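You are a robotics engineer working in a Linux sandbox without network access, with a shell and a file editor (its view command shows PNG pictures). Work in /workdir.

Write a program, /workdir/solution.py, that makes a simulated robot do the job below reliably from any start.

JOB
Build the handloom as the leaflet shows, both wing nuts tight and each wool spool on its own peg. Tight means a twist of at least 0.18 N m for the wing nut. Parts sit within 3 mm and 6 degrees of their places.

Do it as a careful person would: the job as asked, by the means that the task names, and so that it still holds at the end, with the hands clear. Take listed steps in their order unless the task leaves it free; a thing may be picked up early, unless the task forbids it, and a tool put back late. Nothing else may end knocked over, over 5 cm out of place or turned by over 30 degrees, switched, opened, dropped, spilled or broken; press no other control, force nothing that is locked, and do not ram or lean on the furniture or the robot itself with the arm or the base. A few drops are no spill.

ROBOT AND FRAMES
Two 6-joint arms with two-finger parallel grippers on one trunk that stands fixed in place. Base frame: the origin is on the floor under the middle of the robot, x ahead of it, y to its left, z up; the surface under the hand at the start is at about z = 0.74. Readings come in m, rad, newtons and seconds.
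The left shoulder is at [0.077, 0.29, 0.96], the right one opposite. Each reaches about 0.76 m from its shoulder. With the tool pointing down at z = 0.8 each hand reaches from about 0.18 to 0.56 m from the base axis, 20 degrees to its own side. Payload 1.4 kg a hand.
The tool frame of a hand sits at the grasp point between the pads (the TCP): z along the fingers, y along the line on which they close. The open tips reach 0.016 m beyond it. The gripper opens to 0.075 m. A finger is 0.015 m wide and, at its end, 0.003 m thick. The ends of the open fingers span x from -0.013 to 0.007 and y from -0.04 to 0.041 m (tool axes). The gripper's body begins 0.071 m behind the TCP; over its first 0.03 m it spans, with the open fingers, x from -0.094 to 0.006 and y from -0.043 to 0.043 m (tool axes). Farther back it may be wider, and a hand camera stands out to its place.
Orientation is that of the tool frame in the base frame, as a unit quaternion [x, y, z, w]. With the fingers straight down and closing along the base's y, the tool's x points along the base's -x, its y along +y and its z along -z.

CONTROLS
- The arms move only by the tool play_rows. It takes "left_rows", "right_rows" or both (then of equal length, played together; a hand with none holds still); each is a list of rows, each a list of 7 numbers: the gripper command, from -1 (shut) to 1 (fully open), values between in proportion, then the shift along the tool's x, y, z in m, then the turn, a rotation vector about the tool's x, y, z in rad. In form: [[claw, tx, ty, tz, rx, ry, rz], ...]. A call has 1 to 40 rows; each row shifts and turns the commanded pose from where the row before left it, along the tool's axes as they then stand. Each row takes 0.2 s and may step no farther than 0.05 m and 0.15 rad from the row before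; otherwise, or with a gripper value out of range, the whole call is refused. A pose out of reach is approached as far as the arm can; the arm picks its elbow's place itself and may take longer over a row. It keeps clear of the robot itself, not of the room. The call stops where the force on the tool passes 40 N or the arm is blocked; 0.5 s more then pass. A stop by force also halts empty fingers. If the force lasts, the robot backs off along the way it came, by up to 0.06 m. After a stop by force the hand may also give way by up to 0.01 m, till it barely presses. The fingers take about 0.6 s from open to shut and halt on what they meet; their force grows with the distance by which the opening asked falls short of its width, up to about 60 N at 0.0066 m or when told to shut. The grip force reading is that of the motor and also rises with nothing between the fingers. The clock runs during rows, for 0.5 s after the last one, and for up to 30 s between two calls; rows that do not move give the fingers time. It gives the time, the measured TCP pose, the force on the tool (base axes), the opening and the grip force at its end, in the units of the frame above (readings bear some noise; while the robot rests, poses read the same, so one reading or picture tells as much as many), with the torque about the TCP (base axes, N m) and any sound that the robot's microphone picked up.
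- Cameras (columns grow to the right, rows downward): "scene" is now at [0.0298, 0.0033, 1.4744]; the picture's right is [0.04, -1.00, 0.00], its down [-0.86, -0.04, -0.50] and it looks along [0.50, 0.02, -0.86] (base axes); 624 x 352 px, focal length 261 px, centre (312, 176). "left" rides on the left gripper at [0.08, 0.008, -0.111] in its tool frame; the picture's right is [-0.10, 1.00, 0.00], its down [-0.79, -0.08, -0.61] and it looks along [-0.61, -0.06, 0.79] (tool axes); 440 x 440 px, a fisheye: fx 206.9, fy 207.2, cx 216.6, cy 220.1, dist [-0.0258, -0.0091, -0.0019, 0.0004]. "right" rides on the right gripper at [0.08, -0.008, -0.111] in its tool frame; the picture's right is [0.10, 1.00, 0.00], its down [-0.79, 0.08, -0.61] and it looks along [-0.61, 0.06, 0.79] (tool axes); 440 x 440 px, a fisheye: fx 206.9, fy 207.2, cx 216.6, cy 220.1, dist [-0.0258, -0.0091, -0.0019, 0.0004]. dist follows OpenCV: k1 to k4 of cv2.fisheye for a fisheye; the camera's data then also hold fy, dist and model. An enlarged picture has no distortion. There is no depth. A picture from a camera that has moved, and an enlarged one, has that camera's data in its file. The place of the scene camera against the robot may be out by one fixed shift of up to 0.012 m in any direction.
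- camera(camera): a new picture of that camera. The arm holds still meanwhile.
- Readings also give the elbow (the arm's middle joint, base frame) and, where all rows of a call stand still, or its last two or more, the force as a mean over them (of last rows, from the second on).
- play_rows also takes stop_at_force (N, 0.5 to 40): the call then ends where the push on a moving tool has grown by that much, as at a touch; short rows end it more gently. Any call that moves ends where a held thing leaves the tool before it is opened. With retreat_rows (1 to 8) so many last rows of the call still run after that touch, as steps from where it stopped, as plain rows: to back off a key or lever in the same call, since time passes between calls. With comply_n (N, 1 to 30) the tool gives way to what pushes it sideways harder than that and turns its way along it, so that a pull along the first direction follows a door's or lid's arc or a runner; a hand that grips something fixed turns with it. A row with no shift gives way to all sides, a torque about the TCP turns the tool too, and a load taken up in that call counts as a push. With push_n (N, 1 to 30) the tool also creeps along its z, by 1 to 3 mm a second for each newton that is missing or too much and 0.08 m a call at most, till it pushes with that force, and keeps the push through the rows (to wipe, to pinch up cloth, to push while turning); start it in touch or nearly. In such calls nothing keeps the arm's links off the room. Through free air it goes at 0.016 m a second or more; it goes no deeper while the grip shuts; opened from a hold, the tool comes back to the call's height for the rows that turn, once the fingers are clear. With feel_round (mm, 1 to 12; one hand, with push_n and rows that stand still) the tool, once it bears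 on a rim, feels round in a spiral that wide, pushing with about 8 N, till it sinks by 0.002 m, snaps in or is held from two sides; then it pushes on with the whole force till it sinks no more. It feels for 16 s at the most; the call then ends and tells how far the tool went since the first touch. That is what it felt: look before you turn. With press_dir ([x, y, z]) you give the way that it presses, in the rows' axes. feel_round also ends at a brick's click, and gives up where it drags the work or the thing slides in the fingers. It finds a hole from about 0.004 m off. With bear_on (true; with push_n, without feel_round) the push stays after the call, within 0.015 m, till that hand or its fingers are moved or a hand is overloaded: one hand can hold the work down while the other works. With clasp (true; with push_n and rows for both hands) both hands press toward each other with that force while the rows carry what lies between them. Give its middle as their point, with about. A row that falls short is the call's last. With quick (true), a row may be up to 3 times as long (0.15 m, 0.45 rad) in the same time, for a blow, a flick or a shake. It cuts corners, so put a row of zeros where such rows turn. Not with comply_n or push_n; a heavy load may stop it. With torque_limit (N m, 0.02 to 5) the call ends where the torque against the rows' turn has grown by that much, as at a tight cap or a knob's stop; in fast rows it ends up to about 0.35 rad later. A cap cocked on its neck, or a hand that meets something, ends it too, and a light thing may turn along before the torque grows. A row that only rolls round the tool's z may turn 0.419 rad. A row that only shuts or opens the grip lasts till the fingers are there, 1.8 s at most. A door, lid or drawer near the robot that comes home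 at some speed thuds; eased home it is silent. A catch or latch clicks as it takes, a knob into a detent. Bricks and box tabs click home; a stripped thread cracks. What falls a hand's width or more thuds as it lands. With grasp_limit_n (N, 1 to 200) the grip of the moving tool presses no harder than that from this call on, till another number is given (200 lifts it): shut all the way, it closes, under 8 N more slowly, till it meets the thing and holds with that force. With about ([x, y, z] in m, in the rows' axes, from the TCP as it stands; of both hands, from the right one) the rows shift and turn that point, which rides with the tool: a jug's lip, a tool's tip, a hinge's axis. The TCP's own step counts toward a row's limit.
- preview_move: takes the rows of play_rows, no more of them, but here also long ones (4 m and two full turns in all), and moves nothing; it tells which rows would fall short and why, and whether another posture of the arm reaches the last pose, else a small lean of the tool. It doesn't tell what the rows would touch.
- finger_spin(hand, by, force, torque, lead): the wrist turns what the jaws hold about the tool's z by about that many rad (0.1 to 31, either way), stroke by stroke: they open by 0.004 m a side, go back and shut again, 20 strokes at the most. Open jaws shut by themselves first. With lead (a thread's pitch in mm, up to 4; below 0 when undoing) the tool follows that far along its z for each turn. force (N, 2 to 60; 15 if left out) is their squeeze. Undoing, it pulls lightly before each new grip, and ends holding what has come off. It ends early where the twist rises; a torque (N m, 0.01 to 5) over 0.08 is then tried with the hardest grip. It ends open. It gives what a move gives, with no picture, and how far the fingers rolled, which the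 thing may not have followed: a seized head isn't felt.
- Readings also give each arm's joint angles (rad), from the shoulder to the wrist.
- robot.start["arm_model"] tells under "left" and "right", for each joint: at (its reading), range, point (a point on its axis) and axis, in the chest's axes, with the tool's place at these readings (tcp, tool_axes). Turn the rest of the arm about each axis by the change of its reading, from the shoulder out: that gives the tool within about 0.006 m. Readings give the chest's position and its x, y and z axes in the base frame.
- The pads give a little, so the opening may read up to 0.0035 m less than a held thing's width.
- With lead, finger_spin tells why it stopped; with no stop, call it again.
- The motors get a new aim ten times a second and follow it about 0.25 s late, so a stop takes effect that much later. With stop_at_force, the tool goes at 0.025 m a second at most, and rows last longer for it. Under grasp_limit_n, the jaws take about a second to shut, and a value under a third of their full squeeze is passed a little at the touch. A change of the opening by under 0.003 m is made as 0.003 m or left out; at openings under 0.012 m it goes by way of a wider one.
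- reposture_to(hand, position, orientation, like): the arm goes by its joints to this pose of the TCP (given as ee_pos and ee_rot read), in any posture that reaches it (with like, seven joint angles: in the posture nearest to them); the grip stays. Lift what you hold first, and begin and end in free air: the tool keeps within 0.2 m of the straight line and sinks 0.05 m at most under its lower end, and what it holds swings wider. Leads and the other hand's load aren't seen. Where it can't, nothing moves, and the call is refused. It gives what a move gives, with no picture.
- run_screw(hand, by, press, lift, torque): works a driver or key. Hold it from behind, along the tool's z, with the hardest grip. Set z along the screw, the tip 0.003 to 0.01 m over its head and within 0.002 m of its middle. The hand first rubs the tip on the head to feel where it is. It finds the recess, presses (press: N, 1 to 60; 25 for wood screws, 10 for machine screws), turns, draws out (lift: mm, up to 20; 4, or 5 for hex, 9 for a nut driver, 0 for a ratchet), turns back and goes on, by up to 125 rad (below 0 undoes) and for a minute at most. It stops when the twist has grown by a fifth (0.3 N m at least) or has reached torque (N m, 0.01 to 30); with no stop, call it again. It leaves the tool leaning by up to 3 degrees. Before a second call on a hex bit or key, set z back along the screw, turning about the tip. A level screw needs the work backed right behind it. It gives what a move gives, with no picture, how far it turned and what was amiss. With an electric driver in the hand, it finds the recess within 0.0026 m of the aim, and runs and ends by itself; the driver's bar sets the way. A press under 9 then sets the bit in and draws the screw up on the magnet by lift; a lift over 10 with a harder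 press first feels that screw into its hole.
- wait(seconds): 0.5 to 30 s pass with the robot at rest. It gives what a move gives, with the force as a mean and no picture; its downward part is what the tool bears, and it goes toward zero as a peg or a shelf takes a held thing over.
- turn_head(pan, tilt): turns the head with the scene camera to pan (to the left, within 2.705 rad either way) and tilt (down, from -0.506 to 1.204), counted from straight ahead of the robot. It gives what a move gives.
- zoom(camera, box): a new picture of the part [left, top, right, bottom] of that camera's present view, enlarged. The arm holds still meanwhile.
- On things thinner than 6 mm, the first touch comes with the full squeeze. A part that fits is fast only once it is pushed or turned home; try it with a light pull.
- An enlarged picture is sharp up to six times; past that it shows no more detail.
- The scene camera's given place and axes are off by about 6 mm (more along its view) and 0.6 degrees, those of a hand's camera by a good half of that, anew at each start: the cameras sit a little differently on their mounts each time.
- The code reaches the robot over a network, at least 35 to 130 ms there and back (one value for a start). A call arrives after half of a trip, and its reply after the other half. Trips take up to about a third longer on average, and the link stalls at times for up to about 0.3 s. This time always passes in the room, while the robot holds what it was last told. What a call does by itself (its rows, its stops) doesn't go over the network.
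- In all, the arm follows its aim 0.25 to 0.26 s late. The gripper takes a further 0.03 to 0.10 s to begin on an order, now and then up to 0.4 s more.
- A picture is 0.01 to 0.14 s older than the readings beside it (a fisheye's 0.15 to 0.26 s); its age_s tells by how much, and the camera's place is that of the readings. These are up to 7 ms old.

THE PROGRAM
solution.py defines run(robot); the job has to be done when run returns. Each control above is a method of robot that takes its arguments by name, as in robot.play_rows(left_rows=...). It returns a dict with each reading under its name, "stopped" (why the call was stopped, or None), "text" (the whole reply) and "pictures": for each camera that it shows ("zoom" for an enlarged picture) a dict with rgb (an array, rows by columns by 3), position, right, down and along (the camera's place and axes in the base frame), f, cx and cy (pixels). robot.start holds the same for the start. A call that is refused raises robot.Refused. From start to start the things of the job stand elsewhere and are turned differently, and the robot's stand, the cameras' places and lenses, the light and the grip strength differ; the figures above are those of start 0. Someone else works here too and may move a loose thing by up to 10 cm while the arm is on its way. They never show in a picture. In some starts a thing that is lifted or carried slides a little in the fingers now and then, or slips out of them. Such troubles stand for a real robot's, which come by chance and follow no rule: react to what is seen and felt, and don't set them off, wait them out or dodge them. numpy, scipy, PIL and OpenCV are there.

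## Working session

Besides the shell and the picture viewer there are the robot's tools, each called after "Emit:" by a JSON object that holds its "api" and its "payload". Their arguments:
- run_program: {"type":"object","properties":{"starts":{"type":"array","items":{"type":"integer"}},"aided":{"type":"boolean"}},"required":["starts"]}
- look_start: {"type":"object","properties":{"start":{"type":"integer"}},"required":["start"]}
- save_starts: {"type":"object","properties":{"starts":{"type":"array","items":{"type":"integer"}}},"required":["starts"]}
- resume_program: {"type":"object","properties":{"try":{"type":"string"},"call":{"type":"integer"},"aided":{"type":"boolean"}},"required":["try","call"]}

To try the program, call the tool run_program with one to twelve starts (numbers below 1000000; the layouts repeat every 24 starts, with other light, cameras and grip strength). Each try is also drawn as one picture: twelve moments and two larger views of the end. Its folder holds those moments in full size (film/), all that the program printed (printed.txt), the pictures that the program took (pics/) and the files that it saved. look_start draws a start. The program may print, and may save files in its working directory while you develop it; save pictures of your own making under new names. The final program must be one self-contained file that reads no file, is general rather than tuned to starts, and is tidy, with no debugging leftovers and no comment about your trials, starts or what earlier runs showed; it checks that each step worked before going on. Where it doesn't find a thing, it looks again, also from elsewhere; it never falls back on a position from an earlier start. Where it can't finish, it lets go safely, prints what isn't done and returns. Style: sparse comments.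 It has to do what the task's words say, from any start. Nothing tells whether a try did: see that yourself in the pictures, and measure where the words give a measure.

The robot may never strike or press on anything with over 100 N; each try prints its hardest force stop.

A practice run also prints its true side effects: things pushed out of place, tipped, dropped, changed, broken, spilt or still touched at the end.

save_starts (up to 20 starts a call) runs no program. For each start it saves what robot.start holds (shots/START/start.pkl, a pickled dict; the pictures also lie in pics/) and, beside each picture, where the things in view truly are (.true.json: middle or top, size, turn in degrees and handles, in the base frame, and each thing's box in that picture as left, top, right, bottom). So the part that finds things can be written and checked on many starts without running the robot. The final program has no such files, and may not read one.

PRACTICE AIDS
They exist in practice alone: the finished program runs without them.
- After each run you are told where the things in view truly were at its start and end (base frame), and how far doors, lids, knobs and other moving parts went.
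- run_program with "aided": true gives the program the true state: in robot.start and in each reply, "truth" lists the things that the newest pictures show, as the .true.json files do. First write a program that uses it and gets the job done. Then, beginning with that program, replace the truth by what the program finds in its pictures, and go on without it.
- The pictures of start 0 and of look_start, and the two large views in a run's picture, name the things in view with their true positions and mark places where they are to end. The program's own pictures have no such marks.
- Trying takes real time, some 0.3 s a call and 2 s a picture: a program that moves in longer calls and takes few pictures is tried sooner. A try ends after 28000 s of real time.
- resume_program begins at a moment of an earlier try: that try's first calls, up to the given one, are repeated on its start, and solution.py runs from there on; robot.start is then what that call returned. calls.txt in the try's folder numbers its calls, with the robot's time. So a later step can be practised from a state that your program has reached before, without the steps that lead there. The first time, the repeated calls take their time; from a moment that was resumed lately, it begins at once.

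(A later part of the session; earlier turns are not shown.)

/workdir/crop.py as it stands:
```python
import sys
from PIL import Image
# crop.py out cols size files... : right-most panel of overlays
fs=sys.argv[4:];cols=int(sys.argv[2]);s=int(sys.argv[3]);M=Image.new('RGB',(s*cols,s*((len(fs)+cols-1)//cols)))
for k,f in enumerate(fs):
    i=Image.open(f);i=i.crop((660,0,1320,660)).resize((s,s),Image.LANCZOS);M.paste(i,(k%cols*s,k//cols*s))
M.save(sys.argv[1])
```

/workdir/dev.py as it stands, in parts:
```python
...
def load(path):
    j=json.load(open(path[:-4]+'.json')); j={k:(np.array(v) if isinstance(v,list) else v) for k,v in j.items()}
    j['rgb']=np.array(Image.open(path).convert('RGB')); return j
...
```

View /workdir/v/a.png

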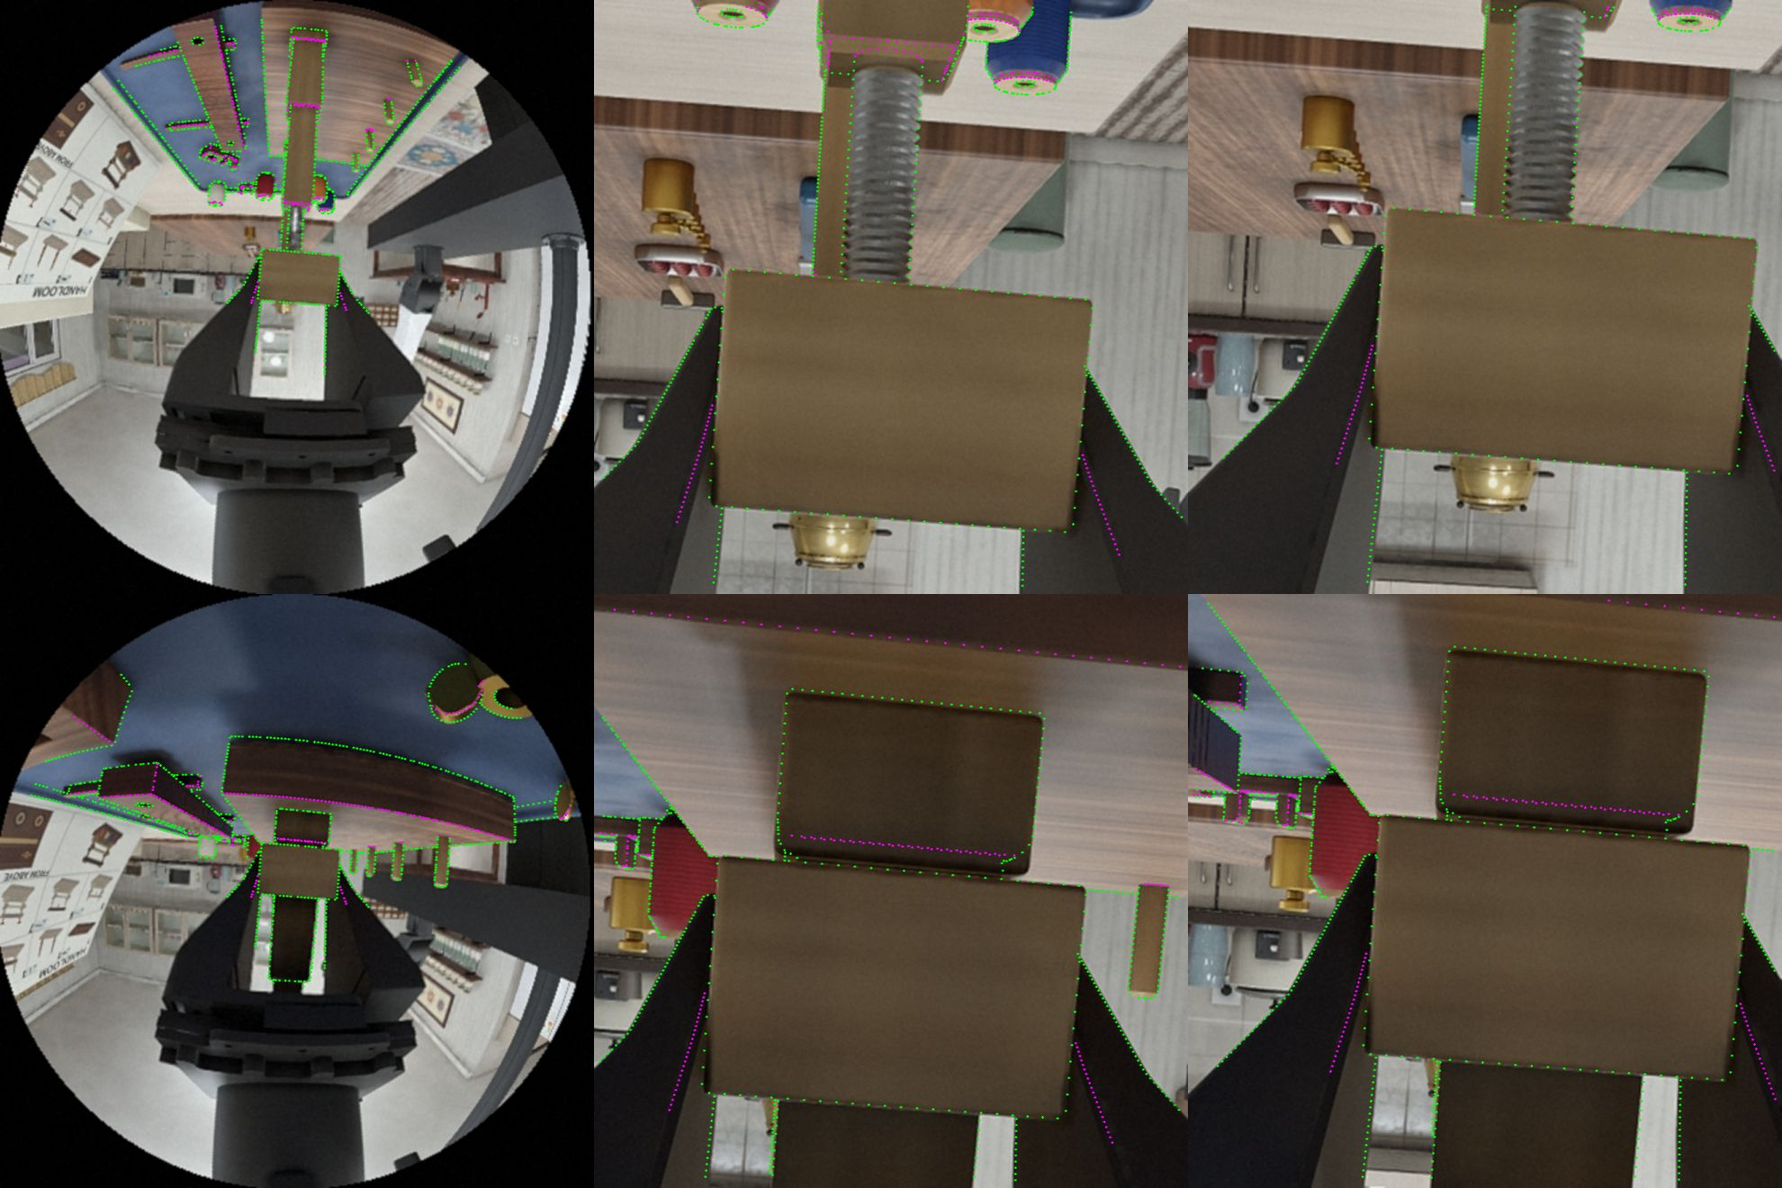

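```bash
cd /workdir && for s in 1 6; do echo == $s; awk '/step lower/{f=1} f' runs/031_start$s/log.txt | grep -v CHECKP | cut -c1-230 | sed 's/base \[[^]]*\]//' | head -$((s==1?24:62)) | tail -$((s==1?14:48)); done; grep "plan lower" runs/031_*/log.txt
```

```text
== 1
133   move r 9 miss [-0.1 -0.5  0.5 -0.1 -0.2  0.1] F [-12.69, -2.81, 1.23] gap 48.8
135 look r agree 0.93 tool [ 0.3 -0.2  0.   0.1 -0.  -0.1]  lower beam 379/0.96 d[-0.8 -0.1  0.  -0.   0.  -0.5]est-true [-5.3  4.8 -0.5] tilt 0.2/0   1.6s
135   steer [-1.37  0.63 -0.6 ]
136   move r 9 miss [1.3 0.7 0.7 0.2 0.  0.1] F [-7.65, -2.17, 1.19] gap 48.8
138 look r agree 0.93 tool [ 0.   0.  -0.5  0.   0.   0. ]  lower beam 435/0.97 d[ 0.  -0.3  0.  -0.   0.   0. ]est-true [-5.3  4.5 -0.5] tilt 0.2/0   1.5s
138   steer [-1.29 -1.01 -0.26]
139   move r 9 miss [-0.7 -0.   0.9  0.3 -0.2 -0.1] F [-7.17, -2.24, 1.8] gap 48.8
141 look r agree 0.93 tool [-0.   0.3 -0.1 -0.   0.   0.1]  lower beam 431/0.97 d[-1.6 -0.5  0.   0.  -0.  -0.6]est-true [-5.9  5.1 -0.5] tilt 0.2/0   1.4s
141   steer [-1.21 -0.8  -0.82]
142   move r 9 miss [ 0.7 -0.5 -1.3  0.   0.  -0. ] F [-7.33, -2.07, 1.14] gap 48.8
144 look r agree 0.91 tool [-0.  -0.2  0.1  0.   0.  -0. ]  lower beam 425/0.96 d[-2.1 -0.6  0.  -0.   0.  -0.9]est-true [-6.   4.5 -0.4] tilt 0.2/0   2.0s
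144   steer [-3.25  0.15  1.14]
145   move r 9 miss [-2.1 -1.  -1.9 -0.2  0.5  0.2] F [-5.52, -1.47, 1.3] gap 48.8
147 look r agree 0.92 tool [-0.1 -0.1 -0.2 -0.1 -0.   0. ]  lower beam 432/0.94 d[-1.2 -0.4 -0.   0.   0.  -0.6]est-true [-5.1  4.1 -0.5] tilt 0.2/0   1.5s
== 6
141   move l 9 miss [-1.3  0.7  0.9  0.2  0.2 -0.1] F [-4.42, 2.64, 1.88] gap 45.9
143 look l agree 0.84 tool [ 0.3  0.   0.2  0.  -0.2 -0. ]  lower beam 115/0.98 d[-0.   0.  -0.  -0.   0.   0.6]est-true [ 5.1 -2.9 -0.5] tilt 0.2/0   1.3s
143   steer [-0.02 -0.75 -1.02]
144 gap 0.0336 34.0
145   move l 11 miss [ -3.6   3.4 -17.2   1.1   1.4   0.5] F [0.59, 0.41, -3.52] gap 33.6
147 look l agree 0.90 tool [-0.7  0.1 -1.9  0.3  0.2  0. ]   held 112/0.98 d[-0.   0.8  1.1  0.2  0.4  0.4] est-true [ 4.4 -3.  -0.9] tilt 2.3/2  1.6s
147 step lower beam
147 deliver 0.4 0
148   move l 13 miss [ -4.    3.3 -15.3   2.1   2.1   0.5] F [3.54, -0.67, 1.14] gap 33.6
151 look l agree 0.92 tool [-0.8 -1.2  0.6  0.1 -0.1 -0.2]   held 189/0.97 d[-0.1 -0.  -0.6  0.1 -0.2  0. ] est-true [ 3.4 -4.2 -1.4] tilt 2.8/3  3.1s
152   move l 9 miss [ -1.9   3.5 -10.3   1.7   1.4   0.6] F [1.24, -0.02, 1.34] gap 33.6
155 look l agree 0.91 tool [-0.3 -0.7  0.2  0.  -0.  -0.1]   held 189/0.98 d[ 0.1  0.1 -0.1 -0.   0.   0. ] est-true [ 3.7 -4.1 -1.3] tilt 2.1/2  2.0s
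155   steer [ 0.69 -3.75 16.53]
156   move l 11 miss [-1.4  0.4 -3.8  0.9  0.7  0.2] F [1.84, 0.26, 1.75] gap 33.6
159 look l agree 0.92 tool [ 0.4  0.2  0.   0.  -0.1  0.1]   held 189/0.98 d[-0.4 -0.  -0.3  0.  -0.2 -0. ] est-true [ 3.5 -3.7 -1. ] tilt 0.9/1  2.3s
159   steer [ 0.16 -1.2   6.38]
160   move l 10 miss [0.5 0.8 0.2 0.6 0.2 0.3] F [0.36, 0.94, 1.76] gap 33.6
163 look l agree 0.91 tool [-0.  -0.3  0.4 -0.1 -0.  -0. ]   held 192/0.98 d[-0.7  0.  -0.4 -0.  -0.4  0. ] est-true [ 4.1 -4.2  0.4] tilt 0.2/0  2.2s
163   steer [-1.62 -0.66  0.15]
164   move l 6 miss [ 0.2  1.4 -2.3  0.2  0.1  0.1] F [1.31, -0.2, 1.5] gap 33.6
167 look l agree 0.90 tool [-0.3 -0.1 -0.3  0.1  0.1  0. ]   held 196/0.99 d[-1.7 -0.1 -1.2  0.1 -0.9 -0. ] est-true [ 4.  -4.3  2.1] tilt 0.7/1  2.2s
167 gate 163.0 156.05575924038496
168   move l 8 miss [-1.7  0.9 -1.4 -0.1  0.4 -0.2] F [1.4, 0.32, 1.17] gap 33.6
171 look l agree 0.88 tool [ 0.7  0.3  0.1 -0.  -0.1  0.1]   held 263/0.99 d[-0.3 -0.  -0.2  0.1 -0.2 -0.1] est-true [ 3.8 -4.5  2.4] tilt 0.5/1  2.4s
171   steer [ 1.75 -1.32  0.27]
172   move l 9 miss [-1.5  2.1 -3.7  0.1  0.3 -0. ] F [1.56, -0.14, 1.02] gap 33.6
175 look l agree 0.90 tool [ 0.1  0.1 -0.  -0.   0.  -0. ]   held 237/0.99 d[-0.   0.  -0.1 -0.  -0.   0. ] est-true [ 3.6 -3.7  2.4] tilt 0.2/1  2.3s
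175   steer [ 1.71 -2.26  3.92]
176   move l 10 miss [ 1.  -0.6  2.4 -0.1 -0.2 -0.1] F [0.97, 0.6, 2.05] gap 33.6
179 look l agree 0.89 tool [ 0.2 -0.1 -0.1 -0.  -0.1  0. ]   held 244/1.00 d[-0.   0.   0.1 -0.   0.   0. ] est-true [ 4.2 -3.7  2.6] tilt 0.4/1  2.6s
179   steer [-0.86  0.82 -2.49]
180   move l 7 miss [-0.2 -0.5 -0.6  0.2 -0.   0. ] F [-0.92, 0.76, 0.87] gap 33.6
183 look l agree 0.90 tool [-0.2  0.1  0.1 -0.   0.1  0. ]   held 269/0.98 d[ 0.  -0.1 -0.2  0.1 -0.  -0. ] est-true [ 3.9 -4.2  2.3] tilt 0.2/2  2.4s
183 gate 134.0 126.36765160162933
184   move l 12 miss [ 0.2 -1.  -0.4 -0.1 -0.2 -0. ] F [0.79, 0.66, 1.91] gap 33.6
187 look l agree 0.91 tool [ 0.4  0.3 -0.2  0.  -0.   0. ]   held 238/0.93 d[ 0.   0.2  0.1 -0.1  0.   0.1] est-true [ 4.  -3.7  2.7] tilt 0.5/1  3.0s
187   steer [-0.73  0.83  0.38]
188   move l 9 miss [-0.3 -0.2  1.3  0.1 -0.1  0.2] F [-0.57, 0.83, 1.41] gap 33.6
191 look l agree 0.91 tool [-0.1 -0.6 -0.1  0.  -0.  -0.1]   held 234/0.94 d[-0.5 -0.  -0.3  0.1 -0.3 -0.1] est-true [ 4.2 -3.7  2.7] tilt 0.2/1  2.5s
191   steer [ 0.16  0.93 -1.75]
192   move l 9 miss [-0.8 -0.1  0.1  0.  -0.1  0.2] F [0.86, 0.7, 1.67] gap 33.6
195 look l agree 0.91 tool [ 0.4  0.3  0.3 -0.1  0.   0. ]   held 218/0.97 d[ 0.5  0.   0.3 -0.1  0.3  0.1] est-true [ 4.4 -4.6  2.1] tilt 0.3/2  3.0s
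195   steer [-0.48 -0.5   0.55]
196   move l 6 miss [ 2.2  1.7 -0.6  0.2 -0.1  0.4] F [0.85, -0.72, 1.49] gap 33.6
199 look l agree 0.92 tool [-1.4 -1.5 -0.4  0.   0.  -0.3]   held 234/0.90 d[-0.  -0.1 -0.1  0.  -0.   0. ] est-true [ 4.3 -3.8  2.8] tilt 0.2/2  2.7s
199 gate 70.0 62.072773154496886
200   move l 22 miss [ 1.1 -2.   6.2 -0.4 -0.2 -0.2] F [-1.63, 1.87, 3.97] gap 33.6
203 look l agree 0.78 tool [-0.1  0.6  0.9 -0.   0.1  0.1]   held 191/0.96 d[ 0.6  0.1  0.2 -0.   0.3 -0. ] est-true [ 4.6 -4.   2.6] tilt 0.3/1 ['post 0.39'] 3.5s
runs/031_start0/log.txt:131 plan lower beam right 1.9 [525.16   5.02 753.72] [   0.   -105.     11.26] [   0.    819.15 -573.58] tip 0 0
runs/031_start1/log.txt:122 plan lower beam right 5.0 [623.28 -85.94 753.69] [  0.   -30.    11.18] [ 175.35  537.3  -824.96] tip -12 0
runs/031_start13/log.txt:134 plan lower beam right 2.8 [563.89 -36.66 753.67] [   0.   -105.     11.26] [   0.    819.15 -573.58] tip 0 1
runs/031_start13/log.txt:153 plan lower beam right 3.4 [563.75 -36.74 753.75] [   0.   -105.     11.26] [   0.    819.15 -573.58] tip 0 1
runs/031_start2/log.txt:113 plan lower beam left 1.9 [582.33 -18.39 753.71] [   0.   -105.     11.26] [   0.    819.15 -573.58] tip 0 0
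runs/031_start6/log.txt:125 plan lower beam left 2.9 [ 582.48 -143.1   753.86] [   0.   -105.     11.26] [   0.    819.15 -573.58] tip 0 0
runs/031_start9/log.txt:149 plan lower beam left 1.9 [590.   -37.58 753.77] [   0.   -105.     11.26] [   0.    819.15 -573.58] tip 0 0
```

```bash
cd /workdir && f(){ awk -v a=$2 -v b=$3 '$1>=a && $1<=b' runs/031_start$1/log.txt | grep -v CHECKP | cut -c1-230 | sed 's/base \[[^]]*\]//'; }; f 1 147 181 | grep -v "  move" | head -24; echo; f 6 203 240 | head -24; echo; grep SETBACK runs/031_start{2,6,9,13}/log.txt | cut -d/ -f2-
```

```text
147 look r agree 0.92 tool [-0.1 -0.1 -0.2 -0.1 -0.   0. ]  lower beam 432/0.94 d[-1.2 -0.4 -0.   0.   0.  -0.6]est-true [-5.1  4.1 -0.5] tilt 0.2/0   1.5s
147   steer [0.75 0.72 2.09]
148 gap 0.0337 36.513274122871834
151 look r agree 0.92 tool [-0.5 -0.1 -1.3 -0.   0.2 -0. ]   held 383/0.93 d[-2.7 -0.8 -2.6 10.  -0.1 -6.9] est-true [-5.4  3.8 -0.3] tilt 10.2/11  2.0s
151 step lower beam
151 deliver inf 0
151 SETBACK lower beam no place to set the lower beam down
151 step lower beam
160    check post 0.88 171 [ 0.65  0.05 -0.  ]
160    check post 0.81 156 [ 0.16 -0.08 -0.  ]
160    check top beam 0.82 166 [ 0.29 -0.62 -0.  ]
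160    check rod 1.00 136 [ 0.41  0.19 -0.  ]
160    check red spool 1.00 79 [-0.28 -1.03  0.  ]
160    check cream spool 0.97 77 [-0.51 -0.76  0.  ]
160    check blue spool 0.93 74 [ 1.08 -1.22  0.  ]
160    check orange spool 0.96 82 [-0.14 -0.27  0.  ]
160    check bracket 0.94 104 [ 1.77  1.04 -0.  ]
160    check bracket 0.92 118 [ 0.08  0.51 -0.  ]
160    check nut 0.94 50 [ 0.46 -0.54 -0.  ]
160    check nut 0.94 49 [-0.54  0.87 -0.  ]
160 step lower beam
160 deliver inf 0
160 SETBACK lower beam no place to set the lower beam down
160 step lower beam

203 look l agree 0.78 tool [-0.1  0.6  0.9 -0.   0.1  0.1]   held 191/0.96 d[ 0.6  0.1  0.2 -0.   0.3 -0. ] est-true [ 4.6 -4.   2.6] tilt 0.3/1 ['post 0.39'] 3.5s
203 down 4.759706432964861
204   move l 5 miss [ 0.1 -2.   8.9 -0.9 -0.1 -0.3] F [-1.84, 2.88, 7.03] gap 33.6
207 look l agree 0.89 tool [ 1.   1.3  0.2  0.  -0.   0.3]   held 191/0.99 d[ 0.1 -0.1  0.   0.   0.   0. ] est-true [ 4.3 -3.7  1.9] tilt 0.9/0  3.3s
207 down 4.291028111598649
208   move l 6 miss [ 0.3 -1.3 14.7 -1.1  0.  -0. ] F [-4.88, 5.38, 9.54] gap 33.6
211 look l agree 0.89 tool [ 0.4  0.6  0.4 -0.  -0.   0.1]   held 191/0.97 d[-0.1  0.  -0.   0.  -0.1 -0. ] est-true [ 4.3 -3.9  2.5] tilt 1.3/0  3.4s
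211 down 5.496256612407491
211 SETBACK lower beam the lower beam does not go home
211 step lower beam
212   move l 34 miss [ 1.8  3.7 -7.8  0.9 -0.1  0.4] F [-0.24, -0.64, -4.48] gap 33.6
213   move l 34 miss [-0.2  3.6 -2.3 -0.1 -0.4  0.1] F [0.17, 2.33, -2.2] gap 33.6
221    check post 0.83 144 [ 0.75  0.44 -0.  ]
221    check post 0.82 163 [ 1.18 -1.    0.  ]
221    check top beam 0.89 174 [0.28 4.04 0.  ]
221    check rod 0.99 137 [-1.28 -0.64  0.  ]
221    check orange spool 0.97 77 [1.49 4.08 0.  ]
221    check cream spool 0.95 74 [-1.88 -0.28  0.  ]
221    check blue spool 0.50 69 [-1.64  0.97 -0.  ]
221    check red spool 0.98 78 [0.91 5.07 0.  ]
221    check bracket 0.96 106 [1.63 3.77 0.  ]
221    check bracket 0.89 115 [ 0.73 -3.54  0.  ]
221    check nut 0.98 49 [-0.98  1.02 -0.  ]
221    check nut 0.97 49 [-2.29  0.98 -0.  ]

031_start2/log.txt:206 SETBACK lower beam the lower beam does not go home
031_start2/log.txt:258 SETBACK lower beam the lower beam does not go on
031_start2/log.txt:286 SETBACK lower beam the lower beam does not go home
031_start2/log.txt:344 SETBACK lower beam the lower beam does not go on
031_start2/log.txt:396 SETBACK lower beam the lower beam does not go on
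031_start6/log.txt:211 SETBACK lower beam the lower beam does not go home
031_start6/log.txt:285 SETBACK lower beam the lower beam does not go home
031_start6/log.txt:295 SETBACK left post no place to set the lower beam down
031_start6/log.txt:302 SETBACK left post no place to set the lower beam down
031_start6/log.txt:309 SETBACK left post no place to set the lower beam down
031_start6/log.txt:316 SETBACK left post no place to set the lower beam down
031_start6/log.txt:323 SETBACK left post no place to set the lower beam down
031_start9/log.txt:216 SETBACK lower beam the lower beam does not go home
031_start9/log.txt:553 SETBACK left wing nut out of the right arm's reach
031_start9/log.txt:608 SETBACK left wing nut the nut is not in the fingers
031_start9/log.txt:630 SETBACK left wing nut out of the left arm's reach
031_start9/log.txt:871 SETBACK right wing nut the nut is not where it was
031_start9/log.txt:911 SETBACK right wing nut the nut is not where it was
031_start9/log.txt:967 SETBACK right wing nut the right wing nut is not to be found
031_start9/log.txt:987 SETBACK right wing nut the nut is not where it was
031_start9/log.txt:1042 SETBACK right wing nut the right wing nut is not to be found
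031_start13/log.txt:144 SETBACK lower beam something has been moved
031_start13/log.txt:324 SETBACK left bracket no way to bring the left bracket
031_start13/log.txt:334 SETBACK left bracket no way to bring the left bracket
031_start13/log.txt:341 SETBACK left bracket no way to bring the left bracket
031_start13/log.txt:348 SETBACK left bracket no way to bring the left bracket
031_start13/log.txt:355 SETBACK left bracket no way to bring the left bracket
```

```bash
cd /workdir && grep -n -i "beam" old/src_v2/*.py | cut -c1-220 | head -20; grep -il "lower beam" runs/0[012]*/log.txt | head; grep -h -i "plan.*beam\|beam.*plan" runs/0[012]*/log.txt | cut -c1-200 | head; python3 -c "
import pickle;s=pickle.load(open('shots/0/start.pkl','rb'));print(s['arm_model']['right']['range'])"
```

```text
old/src_v2/b_kit.py:29:        "lower beam": Shape(pierced(-17, 17, -125, 125, 0, 21.7, 0, POSTS, 22.6), skin=6),
old/src_v2/b_kit.py:30:        "top beam": Shape([box(-17, 17, -125, 125, 0, 15.8)], [(0, y, 15.8, 5.1) for y in POSTS], skin=6),
old/src_v2/g_parts.py:18:    "lower beam": Grasps([((0, y, low(9, a)), yaw, a, 34, (y / 90) ** 2) for y in range(-105, 106, 15) for yaw in (90, -90) for a in LEANS]),
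old/src_v2/g_parts.py:19:    "top beam": Grasps([((0, y, low(6, a)), yaw, a, 34, (y / 90) ** 2) for y in range(-75, 76, 25) for yaw in (90, -90) for a in LEANS]),
old/src_v2/g_parts.py:27:    "post": yaws(4), "lower beam": yaws(1), "top beam": yaws(1), "bracket": yaws(1), "spool": yaws(24), "nut": yaws(2),
old/src_v2/g_parts.py:46:            + [Slot("lower beam", "lower beam", (40, 0, 40), [(164, 2), (134, 1.5), (70, 0.8)], ends)]
old/src_v2/g_parts.py:48:            + [Slot("heddle rod", "rod", (4.7, 0, 124.5), [(13, 0.9)], ends), Slot("top beam", "top beam", (40, 0, 174), [(30, 0.8)], ends)]
runs/020_start0/log.txt
runs/021_start0/log.txt
runs/029_start0/log.txt
runs/029_start1/log.txt
runs/029_start13/log.txt
runs/029_start2/log.txt
runs/029_start6/log.txt
runs/029_start9/log.txt
141 plan right thick lower beam [   0.   -105.     11.26] [   0.    819.15 -573.58] 0 0
323 plan left dark top beam [0.   0.   8.36] [   0.   -642.79 -766.04] 0 0
[[-2.58309, 3.01942], [-1.53589, 2.05949], [0.0, 0.0], [0.03491, 3.05433], [-1.53589, 1.53589], [0.03491, 3.10669], [-2.05949, 2.05949]]
```

```bash
cd /workdir && grep -vE " look |  move |CHECKP|   check|  steer" runs/031_start9/log.txt | awk '$1>=216' | cut -c1-210 | head -150
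```

```text
216 down 3.946373158177474
216 SETBACK lower beam the lower beam does not go home
216 step lower beam
226    find rod 0.84 [ 465.06 -356.97  761.  ]
226 step lower beam
226 deliver 0.6 0
242 gate 163.0 155.78477604451768
250 gate 134.0 127.03133182938853
258 gate 70.0 62.979399368298104
262 down 3.10344816748509
266 down 1.8556825964977097
270 down 1.4401042343208381
274 inspect [ 1.36 -0.97  0.39] [-0.0, -0.1, 0.3] 0.89 130
274 step right bracket
283    find rod 0.85 [ 465.18 -356.41  761.  ]
283 step right bracket
283 plan right bracket left 2.4 [594.47 297.6  745.97] [-46.5    0.    12.39] [ 737.28    0.   -675.59] tip 0 0
297 gap 0.0152 16.0
300 step right bracket
300 deliver 0.1 0
312 gate 93.5 83.02767008053836
324 gate 64.0 59.35505389562512
327 down 1.0009539510011933
331 inspect [ 0.56  0.03 -0.39] [0.1, -0.6, 0.1] 0.73 261
331 step left bracket
331 plan left bracket left 2.5 [502.11 264.04 746.01] [-46.5    0.    11.84] [ 422.62    0.   -906.31] tip 0 1
343 gap 0.0152 16.0
346 step left bracket
346 deliver 0.1 0
358 gate 93.5 85.62558100315975
367 gate 64.0 58.21477151441889
370 down 1.1994457941911785
374 inspect [ 0.27  0.19 -0.15] [0.3, -2.3, 0.1] 0.68 314
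374 step heddle rod
374 plan heddle rod right 0.0 [ 466.3  -365.37  761.03] [ 0.    0.   -0.79] [   0.     43.62 -999.05] tip 0 0
387 gap 0.0128 14.0
390 step heddle rod
390 deliver 0.0 0
410 gate 13.000000000000002 6.515442341701205
414 down -1.6637832668365826
418 inspect [-0.72  0.74 -0.61] [-0.8, 0.1, -0.8] 0.96 182
418 step top beam
418 plan top beam right 0.0 [519.1  -37.1  753.86] [0.   0.   8.18] [   0.    537.3  -843.39] tip 0 0
435 gap 0.0334 34.0
438 step top beam
447 step top beam
447 deliver 0.0 0
471 gate 29.0 23.2253753616799
475 down 0.40249170786055277
479 inspect [-0.17  0.88  0.24] [0.2, 0.3, 0.1] 0.98 269
479 step left wing nut
479 plan left wing nut right 1.3 [ 441.56 -500.    740.  ] [ 0.   0.  13.5] [   0.    537.3  -843.39] tip 0 0
494 gap 0.0394 41.0
497 step left wing nut
497 deliver 0.0 5
513 gate 4.500000000000001 0.3816015547163376
518 inspect [ 0.23 -0.16 -0.32] [-0.1, 0.3, 0.4] 0.88 211
518 step left wing nut
522   round [  0.63 -41.    35.74] -0
533 stroke right 4 h 92 n 22 turn -110 total 0.31 to go 5.2 gap 15.8 15.8 idle 0.08 [-0.02]
537   round [ 0.02  1.03 -2.24] -0
539 stroke right 4 h 432 n 18 turn -90 total 0.55 to go 5.8 gap 39.6 39.6 idle 0.06 [-0.04]
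543   round [-0.6   0.17 -0.56] -1
545 stroke right 4 h 73 n 19 turn -95 total 0.82 to go 5.2 gap 15.8 15.8 idle 0.05 [-0.01]
549   round [-0.31 -1.56 -1.29] 9
553 SETBACK left wing nut out of the right arm's reach
553 step left wing nut
564 step left wing nut
568   round [-24.19 -40.16  27.87] -0
579 stroke right 5 h 61 n 16 turn -80 total 0.22 to go 4.8 gap 39.4 39.4 idle 0.10 [0.0]
583   round [-0.09  1.8   0.96] -8
591 stroke right 5 h 75 n 19 turn -94 total 0.48 to go 4.2 gap 15.6 15.6 idle 0.09 [-0.03]
595   round [-2.13  2.43 -2.38] -10
608 SETBACK left wing nut the nut is not in the fingers
608 step left wing nut
619 step left wing nut
623   round [ 0.24 -4.33 56.15] 36
630 SETBACK left wing nut out of the left arm's reach
630 step left wing nut
641 step left wing nut
645   round [ -2.38 -40.85  33.67] -2
656 stroke right 4 h 86 n 21 turn -105 total 0.29 to go 4.0 gap 15.8 15.8 idle 0.05 [-0.05]
660   round [-1.34  0.32  0.58] -2
662 stroke right 4 h 72 n 18 turn -90 total 0.54 to go 4.0 gap 39.6 39.6 idle 0.04 [-0.02]
666   round [0.14 0.16 0.14] 0
668 stroke right 4 h 74 n 19 turn -95 total 0.81 to go 3.9 gap 15.8 15.8 idle 0.05 [0.05]
672   round [0.7  0.14 0.23] 1
674 stroke right 4 h 429 n 18 turn -90 total 1.05 to go 3.6 gap 39.4 39.4 idle 0.04 [-0.01]
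678   round [ 0.   -0.22 -0.74] -1
680 stroke right 4 h 68 n 18 turn -90 total 1.30 to go 3.2 gap 15.8 15.8 idle 0.05 [0.03]
684   round [-0.28 -0.39 -0.03] 1
686 stroke right 4 h 69 n 18 turn -90 total 1.55 to go 2.9 gap 39.6 39.6 idle 0.04 [-0.01]
690   round [-0.48  0.11  0.01] -2
692 stroke right 4 h 68 n 18 turn -90 total 1.80 to go 2.6 gap 15.8 15.8 idle 0.04 [-0.0]
696   round [-0.32  0.08  0.27] 1
698 stroke right 4 h 430 n 18 turn -90 total 2.05 to go 2.4 gap 39.4 39.4 idle 0.04 [0.01]
702   round [ 0.52 -0.15 -0.26] -1
704 stroke right 4 h 69 n 18 turn -90 total 2.30 to go 2.1 gap 15.8 15.8 idle 0.05 [0.01]
708   round [0.1  0.08 0.91] -1
718 stroke right 4 h 70 n 18 turn -90 total 2.55 to go 1.9 gap 39.4 39.4 idle 0.05 [0.07, 0.03, 0.02, 0.03, 0.06, 0.02, 0.02, 0.01, 0.01]
722   round [0.42 0.42 0.18] -0
732 stroke right 4 h 71 n 18 turn -90 total 2.80 to go 1.6 gap 15.8 15.8 idle 0.05 [0.03, 0.06, 0.05, 0.05, 0.03, 0.02, 0.06, 0.02, 0.04]
736   round [-0.36  0.58  0.35] 1
746 stroke right 4 h 431 n 18 turn -90 total 3.05 to go 1.3 gap 39.4 39.4 idle 0.05 [0.03, 0.04, 0.01, 0.06, 0.06, 0.04, -0.01, -0.01, -0.01]
750   round [ 0.47 -0.94  0.69] -1
760 stroke right 4 h 71 n 18 turn -90 total 3.30 to go 1.0 gap 15.8 15.8 idle 0.05 [0.08, 0.06, 0.12, 0.07, 0.04, 0.05, 0.03, -0.01, -0.03]
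764   round [-0.76  0.4  -0.14] 7
774 stroke right 4 h 71 n 18 turn -90 total 3.55 to go 0.8 gap 39.6 39.6 idle 0.05 [0.06, 0.05, 0.08, 0.06, 0.02, 0.06, 0.03, 0.05, 0.01]
778   round [ 0.12 -0.21 -0.66] -7
787 stroke right 4 h 64 n 17 turn -80 total 3.78 to go 0.4 gap 15.6 15.6 idle 0.05 [0.01, 0.08, 0.07, 0.03, 0.04, 0.03, 0.04, 0.0]
791   round [0.25 0.13 0.97] -10
808 stroke right 4 h 441 n 20 turn -101 total 4.05 to go 0.5 gap 39.4 39.4 idle 0.05 [0.02, 0.05, 0.05, 0.04, 0.08, 0.06, 0.04, 0.03, 0.02, 0.03]
812   round [-1.19  1.35 -1.42] 3
822 stroke right 4 h 77 n 19 turn -90 total 4.30 to go 0.1 gap 15.6 15.6 idle 0.05 [0.08, 0.03, 0.06, 0.08, 0.05, 0.05, -0.01, 0.05, 0.02]
826   round [ 0.14  0.05 -0.6 ] -3
829 stroke right 4 h 74 n 19 turn -18 total 4.36 to go -0.1 gap 39.6 39.6 idle 0.05 [0.13, 0.43]
833 inspect [0.07 0.05 0.  ] [-0.0, 0.2, 0.5] 0.73 185
833 step right wing nut
833 plan right wing nut right 3.6 [ 271.98 -241.73  740.01] [-16.   0.  16.] [-342.02    0.   -939.69] tip 0 0
847 gap 0.0033 3.6000000000000005
850 step right wing nut
850 deliver 0.9 1
868 gate 4.500000000000001 7.774044175072881
871 SETBACK right wing nut the nut is not where it was
871 step right wing nut
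881 step right wing nut
881 deliver 0.4 1
900 gate 4.500000000000001 1.8785009884575432
903 down 1.8675336855241698
906 down 0.0007029287296678177
911 SETBACK right wing nut the nut is not where it was
911 step right wing nut
921    find nut 0.49 [ 574.2  -200.24  746.  ]
921 step right wing nut
928    find nut 0.50 [ 574.78 -200.06  746.  ]
930    find nut 0.00 None
934    find nut 0.00 None
938    find nut 0.00 None
942    find nut 0.00 None
946    find nut 0.00 None
950    find nut 0.36 [459.12  88.33 771.7 ]
954    find nut 0.00 None
958    find nut 0.00 None
962    find nut 0.00 None
967    find nut 0.00 None
967 SETBACK right wing nut the right wing nut is not to be found
967 step right wing nut
977    find nut 0.52 [ 574.43 -200.27  746.  ]
977 step right wing nut
984    find nut 0.51 [ 574.08 -200.49  746.  ]
```

```bash
cd /workdir && f(){ awk -v a=$2 -v b=$3 '$1>=a && $1<=b' runs/031_start$1/log.txt | grep -v "CHECKP\|   check" | cut -c1-230 ; }; f 9 545 553; echo; f 9 591 630
```

```text
545   move r 19 miss [-1.9  2.  -0.3  0.3  0.1  0.1] F [-4.42, -10.86, -0.05] gap 15.8
545 stroke right 4 h 73 n 19 turn -95 total 0.82 to go 5.2 gap 15.8 15.8 idle 0.05 [-0.01]
547   move r 17 miss [-0.7 -1.2 -1.2 -0.1  0.  -0.3] F [-5.9, -3.68, -1.76] gap 55.9
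549 look r agree 0.88 tool [ 0.4 -0.2 -0.2 -0.  -0.1 -0. ] base [0.02 0.07] nut 204/0.86 d[  0.2   0.1  -0.1   0.    0.  171.1]est-true [12.1  2.3 -0.4] tilt 0.0/0   2.0s
549   round [-0.31 -1.56 -1.29] 9
550   move r 10 miss [-1.8  1.1 -1.7 -0.2  0.2  0.2] F [-4.89, -4.86, -0.83] gap 55.9
552 look r agree 0.87 tool [ 0.8 -2.  -0.  -0.1  0.  -0.3] base [-0.16 -0.09] nut 205/0.84 d[-0.2 -0.2  0.3  0.  -0.   1.1]est-true [11.7  2.2 -0. ] tilt 0.0/0   2.0s
552   steer [0.81 0.86 2.1 ]
553 SETBACK left wing nut out of the right arm's reach
553 step left wing nut

591   move r 19 miss [-1.   1.7 -0.3  0.2 -0.1  0.8] F [-2.06, -7.79, -0.21] gap 15.6
591 stroke right 5 h 75 n 19 turn -94 total 0.48 to go 4.2 gap 15.6 15.6 idle 0.09 [-0.03]
593   move r 17 miss [-0.1  0.1 -2.3  0.1  0.1  0.4] F [-5.52, -3.01, -0.96] gap 55.7
595 look r agree 0.84 tool [-1.4  2.1  0.4  0.1  0.1  0.3] base [ 0.27 -0.11] nut 168/0.90 d[ 0.7 -0.2  0.6  0.   0.  10.3]est-true [12.5  2.4  0.1] tilt 0.0/0   1.7s
595   round [-2.13  2.43 -2.38] -10
596   move r 10 miss [ 1.3 -1.8  4.1 -0.  -0.3 -0.7] F [-4.86, -4.26, 1.9] gap 55.7
598 look r agree 0.65 tool [ 0.4 -0.2 -0.7 -0.1  0.1 -0.1] base [0. 0.] nut 185/0.66 d[-0.1 -0.  -0.9  0.  -0.  24.1]est-true [12.2  0.5 -0.8] tilt 0.0/1   1.8s
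598   steer [-1.81  2.02 -4.3 ]
599   move r 14 miss [ 0.7  2.6 -1.6  0.6 -0.3  0.4] F [-7.92, -3.48, -1.32] gap 55.7
601 look r agree 0.87 tool [ 1.1 -1.7  1.4 -0.  -0.2 -0.3] base [ 0.13 -0.15] nut 174/0.93 d[ -0.1  -0.    1.1   0.    0.  144.4]est-true [12.2  2.5  0.3] tilt 0.0/0   1.8s
601   steer [-2.01 -0.9   1.23]
602   move r 17 miss [11.1 -2.6  7.3  0.2 -7.5  4.8] F [-0.21, -9.32, -0.34] gap 56.5
604 look r agree 0.63 tool [-0.8  0.7 -0.7 -0.1  0.1  0.2] base [0. 0.] nut 141/0.72 d[ 0.2 -0.   1.5  0.   0.  12.3]est-true [ 8.3  1.4 -0.2] tilt 0.0/3   2.0s
604   steer [-10.17   1.65  -5.35]
605   move r 10 miss [-2.7  0.9  1.5 -0.5  0.3 -0.6] F [-5.15, -4.53, 1.42] gap 55.7
607 look r agree 0.58 tool [ 0.3 -0.3  0.4  0.  -0.1 -0.1] base [0. 0.] nut 188/0.64 d[ -0.    0.   -1.5   0.   -0.  131.4]est-true [16.1  3.5  0.3] tilt 0.0/1   1.9s
607   steer [ 2.28 -0.56 -3.42]
608 SETBACK left wing nut the nut is not in the fingers
608 step left wing nut
610   move r 4 miss [-0.  -1.  -7.7 -0.6  0.8 -0.3] F [-0.15, -0.04, -3.68] gap 14.7
611   move r 35 miss [ 3.   1.3 -0.4  0.3 -0.   0. ] F [-0.1, 1.0, -2.35] gap 14.7
619 step left wing nut
621   move l 29 miss [ 0.6 -1.8 -0.7 -0.1 -0.1 -0.2] F [-2.0, 5.4, -2.0] gap 56.1
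623 look l agree 0.86 tool [-0.4 -2.5  1.9 -0.3 -0.  -0.3] base [0. 0.] nut 217/0.92 d[  0.1  -0.1   0.1   0.3   0.3 142.9]est-true [13.6  2.9 -0. ] tilt 0.2/0   1.8s
623   round [ 0.24 -4.33 56.15] 36
624   move l 17 miss [-0.1 -0.3  1.5 -0.1 -0.1  0.3] F [1.07, -0.72, 2.88] gap 56.1
626 look l agree 0.87 tool [ 0.1  2.1 -2.5  0.3  0.5  0.4] base [-0.74  0.33] nut 196/0.86 d[-0.7  0.4 -0.3 -0.  -0.   0.7]est-true [12.7  3.4 -0.4] tilt 0.0/0   1.7s
626   steer [-0.71 -1.57  0.75]
627   move l 8 miss [-0.8 -0.5 -0.9 -0.   0.  -0.5] F [0.4, 0.64, 3.27] gap 56.1
629 look l agree 0.86 tool [-0.  -0.1  0.4 -0.1  0.1  0.1] base [-0.17  0.17] nut 159/0.91 d[-0.   0.3 -0.  -0.  -0.  -1. ]est-true [12.7  3.6 -0.4] tilt 0.0/0   1.5s
629   steer [0.89 0.76 0.53]
630 SETBACK left wing nut out of the left arm's reach
630 step left wing nut
```

```bash
cd /workdir && f(){ awk -v a=$2 -v b=$3 '$1>=a && $1<=b' runs/031_start$1/log.txt | grep -v "CHECKP\|   check" | cut -c1-230 ; }; f 9 846 911 | grep -v "  steer" | sed 's/base \[[^]]*\]//' | cut -c1-175; python3 crop.py v/a.png 4 450 runs/031_start9/o/0{850,853,865,868,871,884,900,911}.jpg
```

```text
846 look r agree 0.88 tool [-0.7 -0.2  0.1  0.  -0.  -0. ]  nut 149/0.95 d[ 0.3 -0.1  0.  -0.   0.   0.5]est-true [15.4  1.9 -0.7] tilt 0.0/0   1.2s
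847 gap 0.0033 3.6000000000000005
848   move r 11 miss [-0.8 -0.  -0.8 -0.  -0.5 -0. ] F [0.89, -0.33, -3.53] gap 3.3
850 look r agree 0.87 tool [ 0.6  1.  -0.6  0.   0.2  0. ]   held 11/0.82 d[-0.3 -0.1  0.6 -0.5 -3.8  0.7] est-true [14.9  2.2 -0.7] tilt 4.0/1  1.4s
850 step right wing nut
850 deliver 0.9 1
851   move r 15 miss [-3.5 -0.6  3.8  0.1 -0.7 -0.4] F [5.1, -0.53, 2.17] gap 3.3
853 look r agree 0.89 tool [ 1.7 -0.3  1.3  0.3 -0.5  0.2]   held 11/0.82 d[ 0.1  0.  -0.1 -0.  -0.9 -0. ] est-true [13.8  2.5 -0.9] tilt 1.5/4  1.8s
854   move r 8 miss [-3.2 -1.6  0.3 -0.1 -0.4 -0.6] F [1.24, -0.67, 2.32] gap 3.3
856 look r agree 0.90 tool [-0.6 -0.5  0.3  0.1 -0.   0.1]   held 11/0.91 d[-2.  -0.   1.6 -0.  -1.3  0. ] est-true [13.4  1.5 -2.7] tilt 1.5/4  1.6s
857   move r 10 miss [-2.8  0.5  1.1 -0.1 -0.2 -0.4] F [0.08, -0.47, 2.31] gap 3.3
859 look r agree 0.89 tool [-0.1 -0.4  0.1  0.1 -0.  -0. ]   held 11/0.64 d[ 0.1 -0.  -0.2  0.  -1.1  0. ] est-true [12.9  1.3 -2.6] tilt 1.2/6  1.5s
860   move r 9 miss [-0.8 -0.2 -0.8  0.1  0.5 -0.1] F [-0.62, -0.39, 1.78] gap 3.3
862 look r agree 0.91 tool [-0.1 -0.3 -0.1  0.   0.  -0.1]   held 11/0.73 d[-0.1 -0.  -0.3  0.  -1.   0. ] est-true [13.6  0.4 -2.7] tilt 1.1/7  1.5s
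863   move r 9 miss [-0.8  0.4 -0.1  0.  -0.2  0. ] F [0.33, -0.56, 2.57] gap 3.3
865 look r agree 0.91 tool [ 0.   0.2 -0.1  0.  -0.   0.1]   held 11/0.82 d[-0.6 -0.   1.2  0.   2.6  0. ] est-true [13.   0.  -4.5] tilt 2.6/8  1.4s
866   move r 6 miss [-1.  -0.3  3.3  1.2  0.3 -0.1] F [-3.37, -1.63, 2.18] gap 3.3
868 look r agree 0.92 tool [-0.1 -0.1  0.   0.1 -0.   0. ]   held 17/0.88 d[ -0.5  -0.1  -8.5  -0.1 -31.    0.1] est-true [13.2  0.3  2. ] tilt 29.8/6  1.9s
868 gate 4.500000000000001 7.774044175072881
869   move r 16 miss [ 1.5 -1.1 -0.   0.3 -0.4 -0.4] F [-4.86, 1.35, 1.69] gap 3.3
871 look r agree 0.87 tool [ 0.4  0.1 -0.3  0.1 -0.1 -0. ]   held 50/0.11 d[ 0.  0.  0.  0.  0. -0.] est-true [13.6  0.   0.6] tilt 0.6/36 ['nut 0.11'] 2.2s
871 SETBACK right wing nut the nut is not where it was
871 step right wing nut
872   move r 2 miss [-2.4  0.8 -3.8  0.  -0.1  0.2] F [-0.05, -0.89, -3.65] gap 3.3
873   move r 23 miss [-11.6   3.1  -5.4   0.6  -0.7  -0.7] F [0.65, -2.12, -1.18] gap 3.3
881 step right wing nut
881 deliver 0.4 1
883   move r 42 miss [ 0.5  1.7 -1.8 -0.3  0.6  0.2] F [0.72, 1.06, 2.25] gap 3.3
885 look r agree 0.91 tool [ 0.8 -1.7  1.4 -0.1 -0.4 -0.2]   held 9/0.89 d[-2.   0.1  1.9  0.1  0.  -0. ] est-true [12.7  2.  -1.2] tilt 0.6/36  1.6s
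886   move r 8 miss [ 0.4  1.2 -0.  -0.2  0.6  0.1] F [0.5, 0.34, 1.95] gap 3.3
888 look r agree 0.90 tool [-0.  -0.5 -0.3  0.  -0.  -0.1]   held 10/0.80 d[-1.9 -0.   2.7 -0.   1.4  0. ] est-true [12.9  2.1 -4.3] tilt 1.3/36  1.5s
889   move r 10 miss [ 0.2  0.9 -0.4 -0.4  0.3  0.1] F [-0.45, -0.79, 1.93] gap 3.3
891 look r agree 0.90 tool [ 0.   0.2  0.   0.1 -0.   0. ]   held 10/0.90 d[-0.   0.   0.5  0.   1.3 -0. ] est-true [13.3  1.2 -4.6] tilt 1.4/35  1.4s
892   move r 9 miss [ 0.7  1.1 -1.  -0.2  0.   0.1] F [-0.01, -0.66, 2.17] gap 3.3
894 look r agree 0.88 tool [-0.1 -0.1  0.   0.   0.  -0. ]   held 10/0.80 d[-0.1 -0.   0.4 -0.   1.2  0. ] est-true [13.5  1.3 -5.3] tilt 1.3/34  1.5s
895   move r 9 miss [-0.6  0.1  1.5  0.2  0.1  0.1] F [0.02, 0.43, 2.5] gap 3.3
897 look r agree 0.90 tool [ 0.   0.2  0.3  0.  -0.1  0. ]   held 11/0.91 d[-0.4  0.   0.1  0.  -1.6 -0. ] est-true [13.4  1.8 -5.5] tilt 1.6/32  1.4s
898   move r 7 miss [ 0.9 -0.6  4.1  0.1 -1.  -0.1] F [0.25, 0.35, 4.22] gap 3.3
900 look r agree 0.88 tool [-0.2  0.3  0.3  0.  -0.   0.1]   held 11/0.82 d[-0. -0. -0. -0.  0.  0.] est-true [13.   1.5 -5.6] tilt 1.2/35  1.6s
900 gate 4.500000000000001 1.8785009884575432
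901   move r 2 miss [ 1.  -1.8  5.  -0.3 -0.9 -0.1] F [-2.1, -2.45, 2.89] gap 3.3
903 look r agree 0.87 tool [-0.1  1.3 -0.1  0.1  0.   0.2]   held 11/0.73 d[-0.  -0.  -0.   0.   0.1  0. ] est-true [13.9  1.1 -5.6] tilt 1.1/35  1.8s
903 down 1.8675336855241698
904   move r 4 miss [ 2.7 -0.5  9.8  0.3 -2.3 -0.4] F [-0.87, -0.83, 3.72] gap 3.3
906 look r agree 0.88 tool [-0.2  0.2  0.4 -0.2 -0.1  0.1]   held 11/0.55 d[-1.5  0.1  1.5  0.  -2.8 -0. ] est-true [14.8  1.9 -7.5] tilt 1.6/36  1.8s
906 down 0.0007029287296678177
907   move r 3 miss [ 1.  -1.8  3.2 -0.9 -0.7  0.3] F [-3.04, -5.36, 0.67] gap 3.3
909   move r 10 miss [ 0.5  0.5 -0.4  0.  -0.1 -0. ] F [-2.1, -7.01, -1.49] gap 17.2
911 look r agree 0.77 tool [ 0.5 -1.1 -0.8  0.2 -0.1 -0.4]  nut 172/0.39 d[0. 0. 0. 0. 0. 0.]est-true [0.5 8.9 7.5] tilt 0.0/0  ['nut 0.39'] 1.5s
911 SETBACK right wing nut the nut is not where it was
911 step right wing nutTraceback (most recent call last):
  File "/workdir/crop.py", line 6, in <module>
    i=Image.open(f);i=i.crop((660,0,1320,660)).resize((s,s),Image.LANCZOS);M.paste(i,(k%cols*s,k//cols*s))
    fp = builtins.open(filename, "rb")
FileNotFoundError: [Errno 2] No such file or directory: 'runs/031_start9/o/0884.jpg'
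```

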